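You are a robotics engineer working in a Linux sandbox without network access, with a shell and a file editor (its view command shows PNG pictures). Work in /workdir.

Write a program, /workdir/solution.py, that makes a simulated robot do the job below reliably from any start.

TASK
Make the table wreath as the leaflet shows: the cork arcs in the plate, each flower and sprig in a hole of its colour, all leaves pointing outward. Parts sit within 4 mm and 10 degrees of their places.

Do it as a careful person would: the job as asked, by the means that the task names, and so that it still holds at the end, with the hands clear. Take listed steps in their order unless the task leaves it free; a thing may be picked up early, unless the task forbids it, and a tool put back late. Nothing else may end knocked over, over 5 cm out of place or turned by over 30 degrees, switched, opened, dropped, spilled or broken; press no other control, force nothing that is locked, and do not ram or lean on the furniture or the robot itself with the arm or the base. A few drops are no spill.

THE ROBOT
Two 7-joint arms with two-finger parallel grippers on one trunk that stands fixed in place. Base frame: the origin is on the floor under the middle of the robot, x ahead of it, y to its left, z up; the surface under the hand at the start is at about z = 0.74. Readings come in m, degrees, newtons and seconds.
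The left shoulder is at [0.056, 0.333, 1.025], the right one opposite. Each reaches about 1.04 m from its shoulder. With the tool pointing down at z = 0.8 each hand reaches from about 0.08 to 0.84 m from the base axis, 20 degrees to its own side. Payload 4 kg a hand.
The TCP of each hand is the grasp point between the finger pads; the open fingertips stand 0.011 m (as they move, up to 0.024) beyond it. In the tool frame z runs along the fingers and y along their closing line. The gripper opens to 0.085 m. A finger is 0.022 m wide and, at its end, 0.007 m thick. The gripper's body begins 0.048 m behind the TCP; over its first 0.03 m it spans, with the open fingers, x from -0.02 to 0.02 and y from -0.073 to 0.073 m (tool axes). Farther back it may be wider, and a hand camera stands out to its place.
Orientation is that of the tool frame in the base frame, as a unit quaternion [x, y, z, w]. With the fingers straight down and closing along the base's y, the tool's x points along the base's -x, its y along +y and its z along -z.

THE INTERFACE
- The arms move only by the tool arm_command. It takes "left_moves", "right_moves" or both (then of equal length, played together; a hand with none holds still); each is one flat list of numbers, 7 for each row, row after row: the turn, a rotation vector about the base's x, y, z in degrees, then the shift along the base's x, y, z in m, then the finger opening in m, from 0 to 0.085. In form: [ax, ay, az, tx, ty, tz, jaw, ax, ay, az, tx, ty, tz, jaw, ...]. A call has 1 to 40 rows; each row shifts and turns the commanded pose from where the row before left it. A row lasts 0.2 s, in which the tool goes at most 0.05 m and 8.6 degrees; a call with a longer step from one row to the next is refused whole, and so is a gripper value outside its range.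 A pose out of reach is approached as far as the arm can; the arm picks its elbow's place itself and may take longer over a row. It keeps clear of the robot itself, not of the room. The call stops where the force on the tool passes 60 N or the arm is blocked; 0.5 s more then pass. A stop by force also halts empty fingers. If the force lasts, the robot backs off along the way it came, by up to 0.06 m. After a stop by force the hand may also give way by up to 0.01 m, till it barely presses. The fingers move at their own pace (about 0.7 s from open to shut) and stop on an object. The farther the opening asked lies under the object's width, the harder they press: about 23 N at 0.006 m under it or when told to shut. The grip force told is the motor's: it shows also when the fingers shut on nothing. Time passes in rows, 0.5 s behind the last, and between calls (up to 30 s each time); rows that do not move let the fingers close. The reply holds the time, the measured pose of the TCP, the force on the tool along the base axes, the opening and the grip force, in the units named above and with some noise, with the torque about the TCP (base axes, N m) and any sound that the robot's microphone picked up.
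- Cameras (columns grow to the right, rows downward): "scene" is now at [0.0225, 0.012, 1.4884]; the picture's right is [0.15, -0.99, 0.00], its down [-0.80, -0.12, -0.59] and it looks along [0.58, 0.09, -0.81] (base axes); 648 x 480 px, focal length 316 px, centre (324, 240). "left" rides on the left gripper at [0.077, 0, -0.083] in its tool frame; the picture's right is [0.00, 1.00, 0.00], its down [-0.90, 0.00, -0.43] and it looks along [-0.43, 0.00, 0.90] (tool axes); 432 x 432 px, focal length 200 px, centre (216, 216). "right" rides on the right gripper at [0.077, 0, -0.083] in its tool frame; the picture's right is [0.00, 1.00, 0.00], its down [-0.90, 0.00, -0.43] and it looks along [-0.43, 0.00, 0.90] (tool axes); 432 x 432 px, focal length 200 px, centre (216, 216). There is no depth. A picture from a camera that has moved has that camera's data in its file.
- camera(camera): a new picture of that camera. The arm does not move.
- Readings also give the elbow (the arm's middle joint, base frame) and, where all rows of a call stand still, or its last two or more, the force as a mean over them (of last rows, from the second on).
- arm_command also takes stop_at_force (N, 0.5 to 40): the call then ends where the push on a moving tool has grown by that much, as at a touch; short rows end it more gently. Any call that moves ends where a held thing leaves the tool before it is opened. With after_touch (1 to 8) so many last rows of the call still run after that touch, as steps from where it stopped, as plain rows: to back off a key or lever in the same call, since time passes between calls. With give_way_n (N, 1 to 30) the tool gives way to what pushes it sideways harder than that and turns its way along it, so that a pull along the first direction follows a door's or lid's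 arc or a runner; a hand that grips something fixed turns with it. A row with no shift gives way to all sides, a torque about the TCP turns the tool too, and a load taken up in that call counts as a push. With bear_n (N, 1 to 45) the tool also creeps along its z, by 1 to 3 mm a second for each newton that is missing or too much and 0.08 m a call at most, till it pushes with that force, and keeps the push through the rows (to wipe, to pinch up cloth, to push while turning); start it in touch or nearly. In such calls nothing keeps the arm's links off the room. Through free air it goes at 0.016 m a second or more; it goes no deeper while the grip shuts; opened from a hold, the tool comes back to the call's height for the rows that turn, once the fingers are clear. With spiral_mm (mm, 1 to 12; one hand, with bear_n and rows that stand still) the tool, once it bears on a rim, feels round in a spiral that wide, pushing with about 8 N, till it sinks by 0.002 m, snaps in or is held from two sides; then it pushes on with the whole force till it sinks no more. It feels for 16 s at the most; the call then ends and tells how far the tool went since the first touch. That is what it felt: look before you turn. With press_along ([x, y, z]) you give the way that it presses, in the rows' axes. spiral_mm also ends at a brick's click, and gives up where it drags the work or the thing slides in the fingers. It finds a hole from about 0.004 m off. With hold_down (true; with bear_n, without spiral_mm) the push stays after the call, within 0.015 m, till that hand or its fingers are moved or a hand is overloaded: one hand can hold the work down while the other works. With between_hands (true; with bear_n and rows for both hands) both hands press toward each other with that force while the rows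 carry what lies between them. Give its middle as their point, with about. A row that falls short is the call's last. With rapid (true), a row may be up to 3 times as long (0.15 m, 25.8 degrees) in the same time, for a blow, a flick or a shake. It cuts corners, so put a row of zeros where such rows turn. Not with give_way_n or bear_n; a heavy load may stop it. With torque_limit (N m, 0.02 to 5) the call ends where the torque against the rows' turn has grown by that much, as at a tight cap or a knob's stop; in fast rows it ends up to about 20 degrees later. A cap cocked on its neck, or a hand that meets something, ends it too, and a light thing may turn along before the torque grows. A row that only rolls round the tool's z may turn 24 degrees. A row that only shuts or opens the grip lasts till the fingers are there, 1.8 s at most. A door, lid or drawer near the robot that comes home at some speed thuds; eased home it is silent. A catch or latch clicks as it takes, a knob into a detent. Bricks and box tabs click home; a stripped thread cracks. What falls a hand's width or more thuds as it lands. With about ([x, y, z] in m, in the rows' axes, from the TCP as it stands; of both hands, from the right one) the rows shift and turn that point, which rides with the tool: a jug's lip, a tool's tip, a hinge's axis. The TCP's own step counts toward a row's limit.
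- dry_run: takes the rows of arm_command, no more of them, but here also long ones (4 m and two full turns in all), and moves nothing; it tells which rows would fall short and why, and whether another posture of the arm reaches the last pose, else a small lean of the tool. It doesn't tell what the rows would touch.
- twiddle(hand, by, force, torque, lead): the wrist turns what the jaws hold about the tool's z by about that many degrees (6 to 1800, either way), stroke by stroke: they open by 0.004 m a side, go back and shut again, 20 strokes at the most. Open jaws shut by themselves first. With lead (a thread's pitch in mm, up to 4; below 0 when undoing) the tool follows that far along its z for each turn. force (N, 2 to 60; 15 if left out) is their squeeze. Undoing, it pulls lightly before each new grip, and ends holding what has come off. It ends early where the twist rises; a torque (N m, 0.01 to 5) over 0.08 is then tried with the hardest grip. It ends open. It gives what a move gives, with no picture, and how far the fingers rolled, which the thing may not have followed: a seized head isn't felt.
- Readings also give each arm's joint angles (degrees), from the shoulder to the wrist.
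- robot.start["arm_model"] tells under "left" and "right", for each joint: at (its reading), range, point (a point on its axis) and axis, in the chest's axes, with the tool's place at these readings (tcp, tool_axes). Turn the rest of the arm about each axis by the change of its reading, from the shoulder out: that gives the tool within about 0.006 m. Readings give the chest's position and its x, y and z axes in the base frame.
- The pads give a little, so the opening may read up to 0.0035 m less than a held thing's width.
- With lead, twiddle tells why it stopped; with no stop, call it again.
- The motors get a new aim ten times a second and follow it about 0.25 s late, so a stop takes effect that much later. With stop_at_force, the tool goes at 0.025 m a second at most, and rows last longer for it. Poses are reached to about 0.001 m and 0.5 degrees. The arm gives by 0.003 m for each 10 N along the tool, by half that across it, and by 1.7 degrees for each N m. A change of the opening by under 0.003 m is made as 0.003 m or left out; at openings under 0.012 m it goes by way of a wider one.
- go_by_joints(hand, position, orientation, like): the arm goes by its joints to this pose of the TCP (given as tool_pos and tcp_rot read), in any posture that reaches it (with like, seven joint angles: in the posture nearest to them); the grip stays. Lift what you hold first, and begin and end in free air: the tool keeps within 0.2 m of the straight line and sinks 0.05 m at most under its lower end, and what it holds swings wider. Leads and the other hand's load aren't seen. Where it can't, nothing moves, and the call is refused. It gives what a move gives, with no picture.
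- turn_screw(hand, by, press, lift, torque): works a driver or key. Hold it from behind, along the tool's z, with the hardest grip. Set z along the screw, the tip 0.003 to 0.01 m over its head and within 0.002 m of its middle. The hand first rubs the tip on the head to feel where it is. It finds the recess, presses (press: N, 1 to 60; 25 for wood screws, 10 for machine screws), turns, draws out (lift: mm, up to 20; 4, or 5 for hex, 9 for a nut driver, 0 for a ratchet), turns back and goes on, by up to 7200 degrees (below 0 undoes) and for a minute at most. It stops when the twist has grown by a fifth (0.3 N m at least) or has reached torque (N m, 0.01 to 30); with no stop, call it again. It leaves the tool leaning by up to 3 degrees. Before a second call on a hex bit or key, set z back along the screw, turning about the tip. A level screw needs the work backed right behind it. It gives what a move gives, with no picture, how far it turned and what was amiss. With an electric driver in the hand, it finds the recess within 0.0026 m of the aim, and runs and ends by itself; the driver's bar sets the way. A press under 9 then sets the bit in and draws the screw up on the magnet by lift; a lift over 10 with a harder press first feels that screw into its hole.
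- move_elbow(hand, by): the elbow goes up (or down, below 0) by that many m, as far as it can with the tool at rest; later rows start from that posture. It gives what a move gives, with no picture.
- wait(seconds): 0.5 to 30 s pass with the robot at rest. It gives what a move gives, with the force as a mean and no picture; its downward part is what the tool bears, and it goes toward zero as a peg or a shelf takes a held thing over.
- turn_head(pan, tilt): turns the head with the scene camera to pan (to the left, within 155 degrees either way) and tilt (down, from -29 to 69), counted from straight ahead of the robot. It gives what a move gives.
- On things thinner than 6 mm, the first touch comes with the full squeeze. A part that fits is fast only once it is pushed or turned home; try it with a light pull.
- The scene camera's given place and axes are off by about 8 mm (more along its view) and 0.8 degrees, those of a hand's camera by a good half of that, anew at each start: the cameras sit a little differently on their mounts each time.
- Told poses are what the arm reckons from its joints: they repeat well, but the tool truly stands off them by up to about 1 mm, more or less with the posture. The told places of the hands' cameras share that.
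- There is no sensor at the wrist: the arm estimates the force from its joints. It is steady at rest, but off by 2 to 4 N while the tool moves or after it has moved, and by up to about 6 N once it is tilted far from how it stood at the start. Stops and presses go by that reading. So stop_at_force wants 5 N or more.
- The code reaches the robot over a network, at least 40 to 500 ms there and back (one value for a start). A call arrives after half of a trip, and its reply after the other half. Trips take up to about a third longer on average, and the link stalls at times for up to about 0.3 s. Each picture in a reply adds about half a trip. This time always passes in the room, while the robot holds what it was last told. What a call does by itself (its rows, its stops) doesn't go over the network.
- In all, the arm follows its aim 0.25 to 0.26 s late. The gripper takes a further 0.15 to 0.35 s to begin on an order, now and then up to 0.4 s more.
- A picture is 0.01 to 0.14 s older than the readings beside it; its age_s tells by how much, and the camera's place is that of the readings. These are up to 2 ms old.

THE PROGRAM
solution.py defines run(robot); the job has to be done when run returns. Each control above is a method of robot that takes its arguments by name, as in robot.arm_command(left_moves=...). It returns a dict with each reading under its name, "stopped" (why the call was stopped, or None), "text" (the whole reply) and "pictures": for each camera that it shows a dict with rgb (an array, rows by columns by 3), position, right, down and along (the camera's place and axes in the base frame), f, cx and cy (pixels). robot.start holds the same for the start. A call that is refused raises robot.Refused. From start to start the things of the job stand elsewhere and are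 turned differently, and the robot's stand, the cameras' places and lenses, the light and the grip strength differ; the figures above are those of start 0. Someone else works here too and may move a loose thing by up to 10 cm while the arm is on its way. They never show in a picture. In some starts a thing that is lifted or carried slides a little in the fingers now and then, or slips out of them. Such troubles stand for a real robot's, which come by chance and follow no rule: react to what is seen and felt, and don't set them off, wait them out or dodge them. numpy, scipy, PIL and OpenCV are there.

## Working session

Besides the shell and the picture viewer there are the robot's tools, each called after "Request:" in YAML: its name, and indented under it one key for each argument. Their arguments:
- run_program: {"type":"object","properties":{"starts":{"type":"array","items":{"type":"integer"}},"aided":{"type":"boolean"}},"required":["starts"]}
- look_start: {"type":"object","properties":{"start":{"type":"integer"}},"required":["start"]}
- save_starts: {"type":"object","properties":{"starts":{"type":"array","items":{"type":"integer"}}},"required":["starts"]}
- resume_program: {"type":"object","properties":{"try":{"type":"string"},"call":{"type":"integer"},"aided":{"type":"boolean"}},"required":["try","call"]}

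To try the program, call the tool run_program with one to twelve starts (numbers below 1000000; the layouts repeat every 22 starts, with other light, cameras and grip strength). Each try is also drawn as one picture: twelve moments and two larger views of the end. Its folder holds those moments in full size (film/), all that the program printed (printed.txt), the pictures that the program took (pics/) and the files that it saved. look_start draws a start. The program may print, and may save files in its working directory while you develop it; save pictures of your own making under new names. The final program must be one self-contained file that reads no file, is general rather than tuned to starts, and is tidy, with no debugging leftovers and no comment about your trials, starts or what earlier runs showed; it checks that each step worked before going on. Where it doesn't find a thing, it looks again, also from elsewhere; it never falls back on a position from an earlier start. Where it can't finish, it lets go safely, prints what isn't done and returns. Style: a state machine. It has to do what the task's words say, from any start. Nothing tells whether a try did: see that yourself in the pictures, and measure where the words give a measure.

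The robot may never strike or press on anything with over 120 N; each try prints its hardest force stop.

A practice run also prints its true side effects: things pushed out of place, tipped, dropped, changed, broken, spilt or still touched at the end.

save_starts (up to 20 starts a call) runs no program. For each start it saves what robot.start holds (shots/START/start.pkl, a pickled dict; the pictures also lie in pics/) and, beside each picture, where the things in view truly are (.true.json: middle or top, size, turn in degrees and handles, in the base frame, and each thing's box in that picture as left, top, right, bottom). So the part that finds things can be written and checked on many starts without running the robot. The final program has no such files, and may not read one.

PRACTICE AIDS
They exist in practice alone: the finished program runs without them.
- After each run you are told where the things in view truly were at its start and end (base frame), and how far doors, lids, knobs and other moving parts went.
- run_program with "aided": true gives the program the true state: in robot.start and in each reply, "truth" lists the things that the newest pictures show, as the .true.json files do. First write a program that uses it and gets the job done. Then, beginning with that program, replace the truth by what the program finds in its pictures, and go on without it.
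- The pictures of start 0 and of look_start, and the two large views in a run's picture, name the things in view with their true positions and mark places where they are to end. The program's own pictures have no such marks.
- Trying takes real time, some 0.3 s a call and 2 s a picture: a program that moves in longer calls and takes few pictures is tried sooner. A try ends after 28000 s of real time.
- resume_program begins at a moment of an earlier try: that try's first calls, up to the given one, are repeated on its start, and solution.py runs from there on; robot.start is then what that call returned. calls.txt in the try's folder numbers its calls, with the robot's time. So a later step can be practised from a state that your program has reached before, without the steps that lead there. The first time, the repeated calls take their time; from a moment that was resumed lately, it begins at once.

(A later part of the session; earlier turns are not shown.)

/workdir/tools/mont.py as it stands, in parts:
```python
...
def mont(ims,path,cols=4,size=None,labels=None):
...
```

```bash
cd /workdir && ls && cat src/a_head.py && cat src/b_kin.py && grep RES runs/008_start0/printed.txt
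```

```text
__pycache__
exp
pics
runs
shots
solution.py
src
start0
tmp
tools
"""Make the table wreath: cork arcs into the plate, then sprigs, roses and buttercups into their holes.

Lengths are in m and angles in degrees.  A pose is a 4 x 4 matrix.  A part's frame has its origin at the tip of the
stem, z up the stem and x along the leaf.
"""
import itertools
from collections import namedtuple

import cv2
import numpy as np
from scipy.optimize import least_squares
from scipy.spatial import cKDTree
from scipy.spatial.transform import Rotation

MM = 0.001
HANDS = ("left", "right")
OTHER = {"left": "right", "right": "left"}
SIDE = {"left": 1.0, "right": -1.0}
X, Y, Z = np.eye(3)
DOWN = np.diag([-1.0, 1.0, -1.0])
OPEN = 0.085


class Setback(Exception):
    """A step did not work out; the state machine decides how to go on."""


# ---------------------------------------------------------------- geometry

def unit(v):
    v = np.asarray(v, float)
    return v / np.maximum(np.linalg.norm(v, axis=-1, keepdims=True), 1e-12)


def length(v):
    return np.linalg.norm(v, axis=-1)


def turn(axis, degrees):
    return Rotation.from_rotvec(unit(axis) * np.radians(degrees)).as_matrix()


def pose(place=(0, 0, 0), axes=np.eye(3)):
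    T = np.eye(4)
    T[:3, :3], T[:3, 3] = axes, place
    return T


def inverse(T):
    return pose(-T[:3, :3].T @ T[:3, 3], T[:3, :3].T)


def apply(T, points):
    return np.asarray(points) @ T[:3, :3].T + T[:3, 3]


def shifted(T, by):
    return pose(T[:3, 3] + by, T[:3, :3])


def frame(z, y):
    """Axes with the given z, and y as near to the given one as can be."""
    z = unit(z)
    x = unit(np.cross(y, z))
    return np.stack([x, np.cross(z, x), z], axis=1)


def angle_between(a, b):
    return float(np.degrees(np.arccos(np.clip(unit(a) @ unit(b), -1, 1))))


def bearing(v):
    return float(np.degrees(np.arctan2(v[1], v[0])))


def heading(degrees):
    a = np.radians(degrees)
    return np.stack([np.cos(a), np.sin(a), np.zeros_like(a)], axis=-1)


def wrap(degrees, period=360.0):
    return (degrees + period / 2) % period - period / 2


def difference(A, B):
    """The shift and the turn (a rotation vector in degrees) that take pose A to pose B."""
    return B[:3, 3] - A[:3, 3], np.degrees(Rotation.from_matrix(B[:3, :3] @ A[:3, :3].T).as_rotvec())


def blend(A, B, share):
    shift, spin = difference(A, B)
    return pose(A[:3, 3] + share * shift, Rotation.from_rotvec(np.radians(spin) * share).as_matrix() @ A[:3, :3])


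# ---------------------------------------------------------------- arm kinematics

class Arm:
    """Forward and inverse kinematics of one arm, for many postures at a time."""

    EASY = np.array([0.0, 35.0, -35.0, 95.0, 25.0, 60.0, 20.0])
    STIFFNESS = np.array([0.4, 1.0, 1.0, 0.2, 0.35, 0.2, 0.15]) / 60.0 ** 2

    def __init__(self, model, chest):
        self.rest = np.array(model["at"])
        self.low, self.high = np.array(model["range"]).T
        self.points = apply(chest, np.array(model["point"]))
        self.axes = unit(np.array(model["axis"]) @ chest[:3, :3].T)
        self.tool = chest @ pose(model["tcp"], Rotation.from_matrix(np.array(model["tool_axes"]).T).as_matrix())
        self.cross = np.cross(np.eye(3)[None], self.axes[:, None, :])

    def forward(self, q):
        """Tool poses, joint places and joint axes of the postures q (n x 7)."""
        a = np.radians(np.atleast_2d(q) - self.rest)[:, :, None, None]
        turns = np.eye(3) + np.sin(a) * self.cross + (1 - np.cos(a)) * (self.cross @ self.cross)
        R, t = np.tile(np.eye(3), (len(a), 1, 1)), np.zeros((len(a), 3))
        places, axes = [], []
        for j in range(7):
            places.append(R @ self.points[j] + t)
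            axes.append(R @ self.axes[j])
            R = R @ turns[:, j]
            t = places[-1] - R @ self.points[j]
        T = np.tile(np.eye(4), (len(a), 1, 1))
        T[:, :3, :3], T[:, :3, 3] = R @ self.tool[:3, :3], R @ self.tool[:3, 3] + t
        return T, np.stack(places, 1), np.stack(axes, 1)

    def strain(self, q):
        """How awkward postures are (far from easy, near a stop, wrist or elbow straight), and its slope."""
        near_stop = np.maximum(q - (self.high - 25), 0) + np.minimum(q - (self.low + 25), 0)
        straight = np.maximum(28 - np.abs(q[:, 5]), 0)
        cost = (self.STIFFNESS * (q - self.EASY) ** 2 + (near_stop / 10) ** 2).sum(1) + (straight / 11) ** 2
        slope = 2 * self.STIFFNESS * (q - self.EASY) + near_stop / 50
        slope[:, 5] -= 2 * straight / 11 ** 2 * np.sign(q[:, 5])
        return cost, slope

    def refine(self, targets, q, relax=True):
        """Postures near q that reach the targets, with their strain (infinite where they don't reach)."""
        q, steps = np.array(q, float), 36 if relax else 12
        for step in range(steps):
            T, places, axes = self.forward(q)
            spin = Rotation.from_matrix(targets[:, :3, :3] @ T[:, :3, :3].transpose(0, 2, 1)).as_rotvec()
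            error = np.concatenate([targets[:, :3, 3] - T[:, :3, 3], 0.3 * spin], 1)
            J = np.concatenate([np.cross(axes, T[:, None, :3, 3] - places), 0.3 * axes], 2)
            pseudo = J @ np.linalg.inv(J.transpose(0, 2, 1) @ J + 2e-4 * np.eye(6))
            move = np.degrees((pseudo @ error[:, :, None])[:, :, 0])
            if relax and 5 < step < steps - 5:
                ease = np.clip(-120 * self.strain(q)[1], -8, 8)[:, :, None]
                move += (ease - pseudo @ (J.transpose(0, 2, 1) @ ease))[:, :, 0]
            q += move * np.minimum(1, 35 / np.maximum(np.abs(move).max(1, keepdims=True), 1e-9))
            q[:, 6] = wrap(q[:, 6]) if relax and step < 8 else q[:, 6]
            q = np.clip(q, self.low + 3, self.high - 3)
        return q, np.where(length(error) < 1.5 * MM, self.strain(q)[0], np.inf)

    def solve(self, targets):
        """The easiest posture for each target, and its strain."""
        targets = np.asarray(targets).reshape(-1, 4, 4)
        seeds = np.array([[0, 40, -35, 90, 25, 60, 100], [0, 40, -35, 90, 25, 60, -100],
                          [-20, 65, -65, 100, 110, 55, 0], [10, 45, -20, 95, -40, -50, 0]], float)
        q, cost = self.refine(np.repeat(targets, len(seeds), 0), np.tile(seeds, (len(targets), 1)))
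        cost = (cost + 1.5 * (q[:, 5] < 0)).reshape(len(targets), -1)
        best, rows = cost.argmin(1), np.arange(len(targets))
        return q.reshape(len(targets), -1, 7)[rows, best], cost[rows, best]

RES psi 0 open 0.018 0.018 yaw 90.0 -> 90.0 psi after 0.0 4
RES psi 4 open 0.018 0.018 yaw 90.0 -> 91.0 psi after 3.0 4
RES psi 8 open 0.0176 0.0176 yaw 91.0 -> 88.0 psi after 11.0 5
RES psi 12 open 0.0176 0.0176 yaw 88.0 -> 86.0 psi after 14.0 4
RES psi 16 open 0.0176 0.0176 yaw 86.0 -> 87.0 psi after 15.0 5
RES psi 20 open 0.0176 0.0176 yaw 87.0 -> 87.0 psi after 20.0 5
RES psi 24 open 0.018 0.018 yaw 87.0 -> 88.0 psi after 23.0 4
RES psi 30 open 0.018 0.018 yaw 88.0 -> 87.0 psi after 31.0 5
RES psi 36 open 0.018 0.018 yaw 87.0 -> 86.0 psi after 37.0 5
RES psi 45 open 0.0172 0.0172 yaw 86.0 -> 85.0 psi after 46.0 4
RES psi 60 open 0.018 0.018 yaw 85.0 -> 85.0 psi after 60.0 5
RES psi 75 open 0.0176 0.0176 yaw 85.0 -> 85.0 psi after 75.0 5
RES psi 90 open 0.018 0.018 yaw 85.0 -> 85.0 psi after 90.0 5
```

```bash
cd /workdir && cat exp/lib.py && cat tools/v0.py tools/col.py tools/tr.py tools/mont.py tools/showlog.py tools/build.sh && ls runs tmp exp tools
```

```text
import pickle,time
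np.set_printoptions(precision=4,suppress=True,linewidth=170)
MOUNT=np.array([[0,-0.9026,-0.4305,0.0768],[1,0,0,0],[0,-0.4305,0.9026,-0.0833],[0,0,0,1.]])
def tipz(w): return 0.0242-(0.057-np.sqrt(0.057**2-((w-0.013)/2)**2))
class XB:
    def __init__(s,robot):
        s.r=robot; s.last=robot.start; s.jaw={h:0.085 for h in HANDS}; s.log=[]
        s.arm={h:Arm(robot.start['arm_model'][h],pose(robot.start['chest position'])) for h in HANDS}
    def tcp(s,h): return pose(s.last[h+'_tool_pos'],Rotation.from_quat(s.last[h+'_tcp_rot']).as_matrix())
    def rep(s,h,T,tag):
        d,r=difference(T,s.tcp(h)); o=s.last
        extra=[l for l in o['text'].split('\n') if not any(l.startswith(k) for k in('t:','left','right','chest','head'))]
        print(tag,h,'t',o['t'],'at',o[h+'_tool_pos'],'err',np.round(d*1e3,1),round(length(r),1),o['stopped'],'F',o[h+'_wrist_force'],'op',o[h+'_opening'],o[h+'_grasp_force'],'J',np.round(o[h+'_joint angles']).astype(int),extra)
    def line(s,h,T=None,jaw=None,step=0.03,astep=8,extra=0,tag='line',**kw):
        T=s.tcp(h) if T is None else T
        if jaw is not None: s.jaw[h]=jaw
        d,rv=difference(s.tcp(h),T); n=int(max(1,np.ceil(length(d)/step),np.ceil(length(rv)/astep)))
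        rows=[[*(rv/n),*(d/n),s.jaw[h]]]*n+[[0,0,0,0,0,0,s.jaw[h]]]*extra
        for i in range(0,len(rows),40): s.last=s.r.arm_command(**{h+'_moves':[float(x) for r in rows[i:i+40] for x in r]},**kw)
        s.rep(h,T,tag)
    def by(s,h,d,**kw): s.line(h,shifted(s.tcp(h),np.array(d)),**kw)
    def grip(s,h,w): s.line(h,jaw=w,extra=2,tag='grip')
    def swing(s,h,T):
        q,c=s.arm[h].solve(T); print('  plan',q[0].round(),c)
        try:
            s.last=s.r.go_by_joints(hand=h,position=[float(x) for x in T[:3,3]],orientation=[float(x) for x in Rotation.from_matrix(T[:3,:3]).as_quat()],like=[float(x) for x in q[0]]); s.rep(h,T,'swing')
        except s.r.Refused as e: print('REFUSED',e); s.line(h,T)
    def shot(s,c,tag=''):
        o=s.r.camera(camera=c); s.log.append((tag,c,o,{k:v for k,v in s.last.items() if k!='pictures'})); pickle.dump(s.log,open('log.pkl','wb')); return o
    def truth(s,name):
        o=s.log[-1][2]; print('   truth',[(t['centre'],t['yaw'],t['tilt']) for t in o.get('truth',[]) if name in t['name']])
def look_from(target,dist,az,el,roll=0):
    along=heading(az)*np.cos(np.radians(el))-Z*np.sin(np.radians(el)); right=heading(az+90)
    R=np.stack([right,np.cross(along,right),along],1); R=turn(along,roll)@R
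    return pose(np.array(target)-along*dist,R)@inverse(MOUNT)
import numpy as np, cv2
from scipy.spatial.transform import Rotation as Rot
from scipy.optimize import least_squares
class V:
    def __init__(s,p,corr=np.zeros(6)):
        s.rgb=p['rgb']; s.f=p['f']; s.c=np.array([p['cx']-.5,p['cy']-.5])
        s.p0=np.array(p['position']); s.R0=Rot.from_matrix(np.stack([p['right'],p['down'],p['along']],1)).as_matrix(); s.set(corr)
    def set(s,c):
        s.p=s.p0+s.R0@c[:3]; s.R=s.R0@Rot.from_rotvec(c[3:6]).as_matrix()
    def proj(s,X):
        d=(np.asarray(X)-s.p)@s.R; return s.c+s.f*d[...,:2]/d[...,2:]
    def ray(s,uv):
        uv=np.asarray(uv,float); d=np.concatenate([(uv-s.c)/s.f,np.ones(uv.shape[:-1]+(1,))],-1); return d@s.R.T
    def plane(s,uv,z):
        d=s.ray(uv); return s.p+d*((z-s.p[2])/d[...,2:])
    def samp(s,X,img=None):
        uv=s.proj(X).astype(np.float32); return cv2.remap(s.rgb if img is None else img,uv[...,0],uv[...,1],cv2.INTER_CUBIC)
    def ortho(s,c,z,half,res,img=None):
        a=np.arange(-half,half,res); X=np.stack(np.broadcast_arrays(c[0]-a[:,None],c[1]-a[None,:],z),-1); return s.samp(X,img)
import numpy as np, cv2
TABLE=np.array([185.,152.,104.])
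def wb_gain(p,plate):
    from v0 import V
    v=V(p); g=np.array([[x,y,0.74] for x in np.linspace(-0.15,0.15,30) for y in np.linspace(-0.42,0.42,60) if np.hypot(x,y)>0.135])+[plate[0],plate[1],0]
    uv=v.proj(g).round().astype(int); im=p['rgb']; ok=(uv[:,0]>=0)&(uv[:,0]<im.shape[1])&(uv[:,1]>=0)&(uv[:,1]<(im.shape[0] if im.shape[1]>500 else 250))
    px=im[uv[ok,1],uv[ok,0]].astype(float)+1; c=np.median(px/px[:,1:2],0)
    return (TABLE/TABLE[1])/c
def scores(f):
    R,G,B=f[...,0],f[...,1],f[...,2]
    green=np.minimum(G-0.99*R-1.5,(0.80*G-B-2)*0.7)
    yellow=np.minimum(np.minimum(0.42*G-B+1,R-1.03*G),np.minimum(1.62*G-R,G-28))
    pink=np.minimum(R-1.45*G-5,(B-0.90*G-1)*2)
    white=np.minimum(np.minimum(B-0.80*G,1.17*G-R),(G-85)*0.3)
    return green,yellow,pink,white
def paint(f):
    s=scores(f); out=np.repeat(f.mean(2,keepdims=True)*0.5,3,2).astype(np.uint8)
    for m,c in zip(s[::-1],[(0,255,0),(255,255,0),(255,0,128),(200,200,255)][::-1]): out[m>0]=c
    return out
import json,sys,glob
def things(s):
    out={}
    for c in ['scene','right','left']:
        d=json.load(open(f'/workdir/shots/{s}/pics/000_{c}.true.json'))
        for t in d['things']:
            out[(t['name'],tuple(t.get('centre',t.get('top',[0]))))]=t
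    return [out[k] for k in sorted(out)]
if __name__=='__main__':
  for s in sys.argv[1:]:
    print('start',s)
    for t in things(s):
        print('  ',{k:v for k,v in t.items() if k!='box'})
import sys,pickle
from PIL import Image, ImageDraw
def mont(ims,path,cols=4,size=None,labels=None):
    ims=[Image.fromarray(i) if not isinstance(i,Image.Image) else i for i in ims]
    if size: ims=[i.resize((size,int(size*i.height/i.width)),Image.BICUBIC) for i in ims]
    w=max(i.width for i in ims);h=max(i.height for i in ims)
    W=Image.new('RGB',(w*cols,h*((len(ims)+cols-1)//cols)))
    for k,i in enumerate(ims):
        i=i.copy()
        if labels: ImageDraw.Draw(i).text((3,3),str(labels[k]),fill=(0,255,255))
        W.paste(i,((k%cols)*w,(k//cols)*h))
    W.save(path)
import sys,pickle; sys.path.insert(0,'/workdir/tools')
from mont import mont
L=pickle.load(open(sys.argv[1]+'/log.pkl','rb'))
sel=eval(sys.argv[2]) if len(sys.argv)>2 else range(len(L))
size=int(sys.argv[3]) if len(sys.argv)>3 else 360
crop=eval(sys.argv[4]) if len(sys.argv)>4 else (0,432,0,432)
mont([L[i][2]['pictures'][L[i][1]]['rgb'][crop[0]:crop[1],crop[2]:crop[3]] for i in sel],'/workdir/tmp/a.png',cols=4,size=size,labels=[f'{i} {L[i][0]}' for i in sel])
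#!/bin/bash
# build.sh [experiment]: concatenates the modules (with an experiment's run() at the end)
cd /workdir; cat src/[a-y]_*.py > solution.py
if [ -n "$1" ]; then cat "$1" >> solution.py; else cat src/z_*.py >> solution.py; fi
python3 -m py_compile solution.py && wc -l solution.py
exp:
e3.py
e4.py
e5.py
lib.py
none.py

runs:
003_start13
004_start0
005_start0
006_start0
007_start0
008_start0

tmp:
a.png
b.png
cal0.pkl
e.py
m0.png
m1.png
m2.png
m3.png
m4.png
m5.png

tools:
base.py
build.sh
col.py
mont.py
showlog.py
tr.py
v0.py
```

View /workdir/start0/pics/000_scene.png

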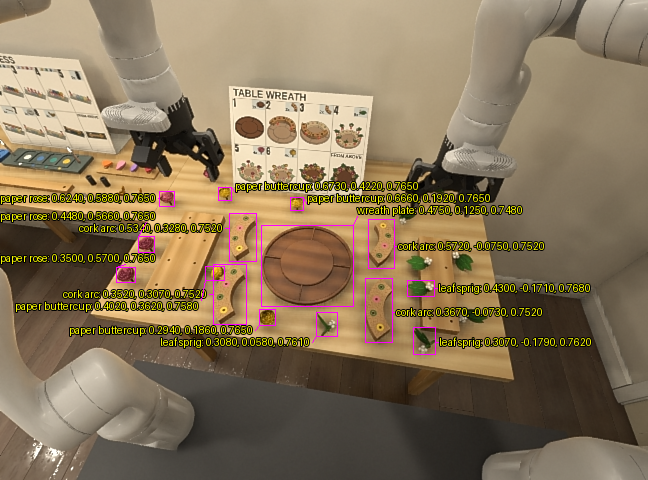

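```bash
cd /workdir && python3 tools/tr.py 0 | cut -c1-220 && python3 - <<'E'
import pickle,sys
sys.path.insert(0,'tools')
from mont import mont
ims=[pickle.load(open(f'shots/{s}/start.pkl','rb'))['pictures']['scene']['rgb'] for s in (1,3,7,13,17,20)]
mont(ims,'tmp/a.png',cols=2,labels=(1,3,7,13,17,20))
E
```

```text
start 0
   {'name': 'cork arc', 'centre': [0.352, 0.307, 0.752], 'size': [0.16, 0.062, 0.024], 'yaw': 3.0, 'tilt': 0, 'foot_top_z': [0.74, 0.764]}
   {'name': 'cork arc', 'centre': [0.367, -0.073, 0.752], 'size': [0.16, 0.062, 0.024], 'yaw': -1.0, 'tilt': 0, 'foot_top_z': [0.74, 0.764]}
   {'name': 'cork arc', 'centre': [0.534, 0.328, 0.752], 'size': [0.16, 0.062, 0.024], 'yaw': 5.0, 'tilt': 0, 'foot_top_z': [0.74, 0.764]}
   {'name': 'cork arc', 'centre': [0.572, -0.075, 0.752], 'size': [0.16, 0.062, 0.024], 'yaw': 174.0, 'tilt': 0, 'foot_top_z': [0.74, 0.764]}
   {'name': 'leaf sprig', 'centre': [0.307, -0.179, 0.762], 'size': [0.065, 0.045, 0.047], 'yaw': 43.0, 'tilt': 90, 'foot_top_z': [0.725, 0.799]}
   {'name': 'leaf sprig', 'centre': [0.308, 0.058, 0.761], 'size': [0.065, 0.045, 0.047], 'yaw': 62.0, 'tilt': 78, 'foot_top_z': [0.72, 0.803]}
   {'name': 'leaf sprig', 'centre': [0.43, -0.171, 0.768], 'size': [0.065, 0.045, 0.047], 'yaw': 90.0, 'tilt': 4, 'foot_top_z': [0.742, 0.794]}
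   {'name': 'paper buttercup', 'centre': [0.294, 0.186, 0.765], 'size': [0.037, 0.037, 0.05], 'yaw': -125.0, 'tilt': 0, 'foot_top_z': [0.74, 0.79]}
   {'name': 'paper buttercup', 'centre': [0.402, 0.362, 0.758], 'size': [0.037, 0.037, 0.05], 'yaw': 173.0, 'tilt': 90, 'foot_top_z': [0.732, 0.784]}
   {'name': 'paper buttercup', 'centre': [0.666, 0.192, 0.765], 'size': [0.037, 0.037, 0.05], 'yaw': -14.0, 'tilt': 0, 'foot_top_z': [0.74, 0.79]}
   {'name': 'paper buttercup', 'centre': [0.673, 0.422, 0.765], 'size': [0.037, 0.037, 0.05], 'yaw': -81.0, 'tilt': 0, 'foot_top_z': [0.74, 0.79]}
   {'name': 'paper rose', 'centre': [0.35, 0.57, 0.765], 'size': [0.04, 0.04, 0.05], 'yaw': -159.0, 'tilt': 0, 'foot_top_z': [0.74, 0.79]}
   {'name': 'paper rose', 'centre': [0.448, 0.566, 0.765], 'size': [0.04, 0.04, 0.05], 'yaw': 152.0, 'tilt': 0, 'foot_top_z': [0.74, 0.79]}
   {'name': 'paper rose', 'centre': [0.624, 0.588, 0.765], 'size': [0.04, 0.04, 0.05], 'yaw': 127.0, 'tilt': 0, 'foot_top_z': [0.74, 0.79]}
   {'name': 'paper rose', 'centre': [0.748, 0.498, 0.765], 'size': [0.04, 0.04, 0.05], 'yaw': -18.0, 'tilt': 0, 'foot_top_z': [0.74, 0.79]}
   {'name': 'wreath plate', 'centre': [0.475, 0.125, 0.748], 'size': [0.25, 0.25, 0.016], 'yaw': -90.0, 'tilt': 0, 'foot_top_z': [0.74, 0.756]}
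```

View /workdir/tmp/a.png

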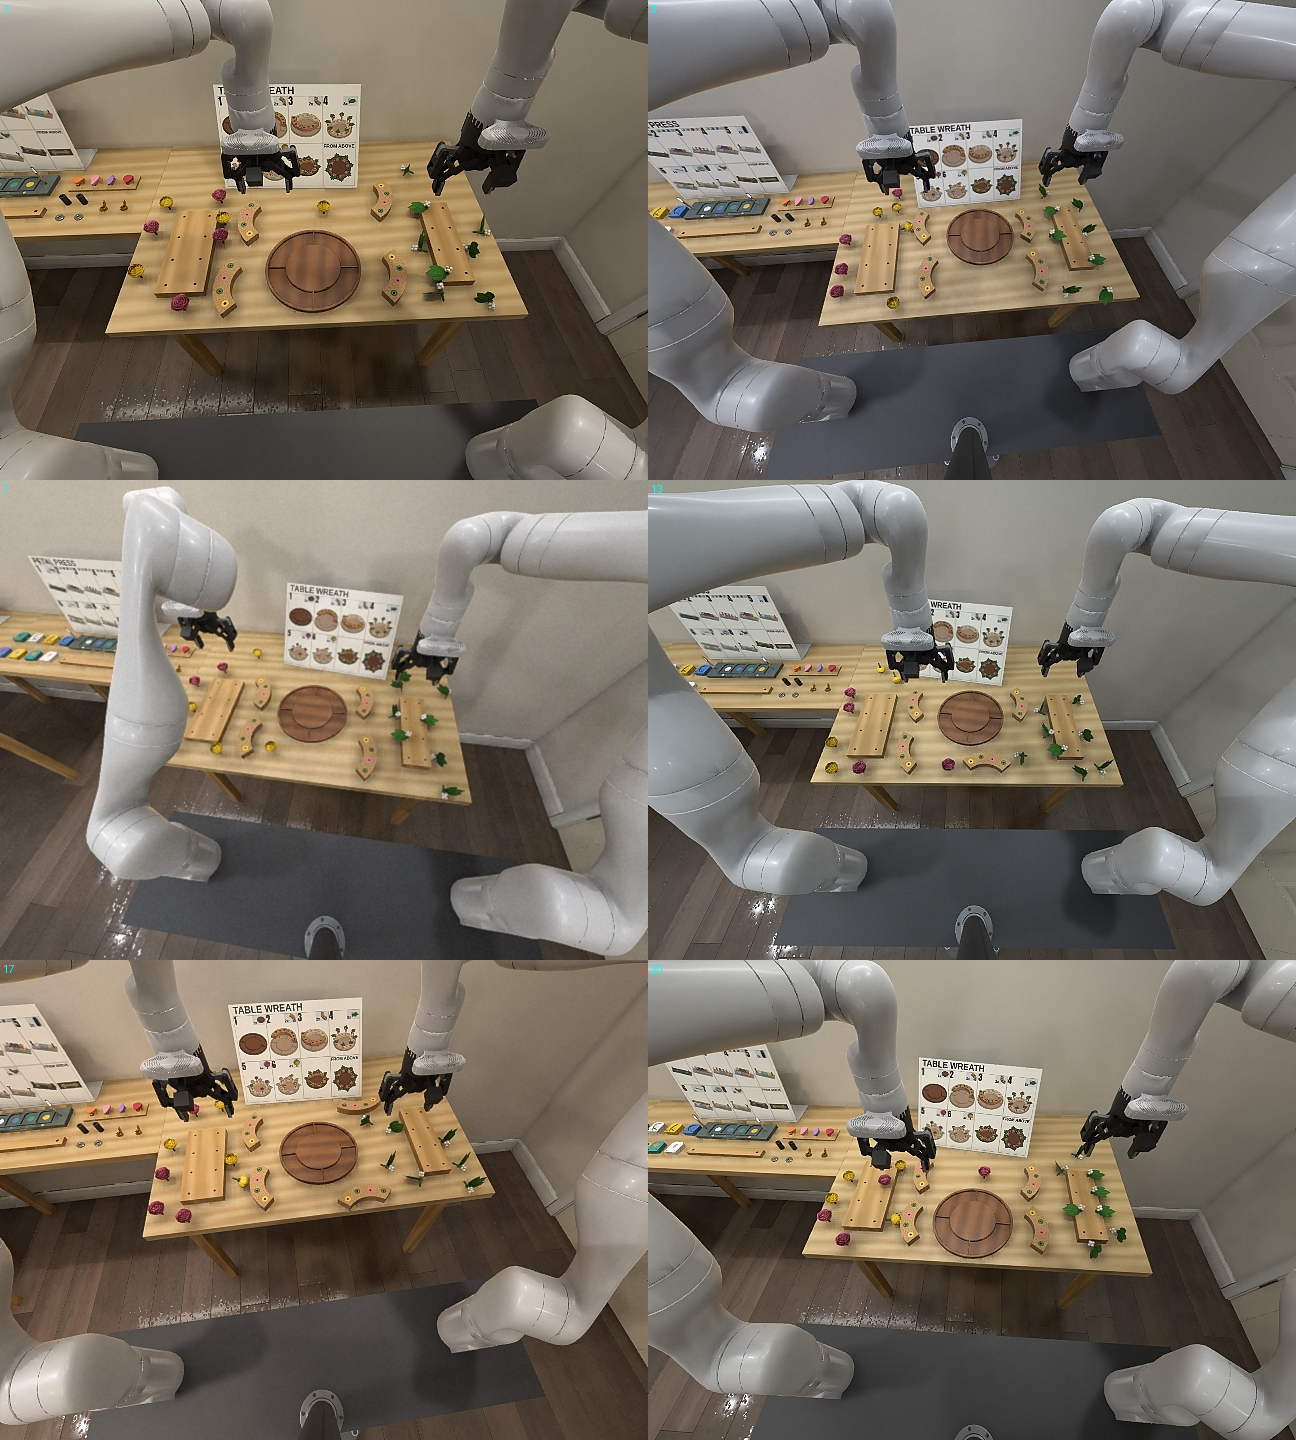

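```bash
cd /workdir && python3 tools/showlog.py runs/004_start0 "[1,3,5,6,9,11,13,14,15,16,17,18]" 330 "(0,300,66,366)"
```

```text
(no output)
```

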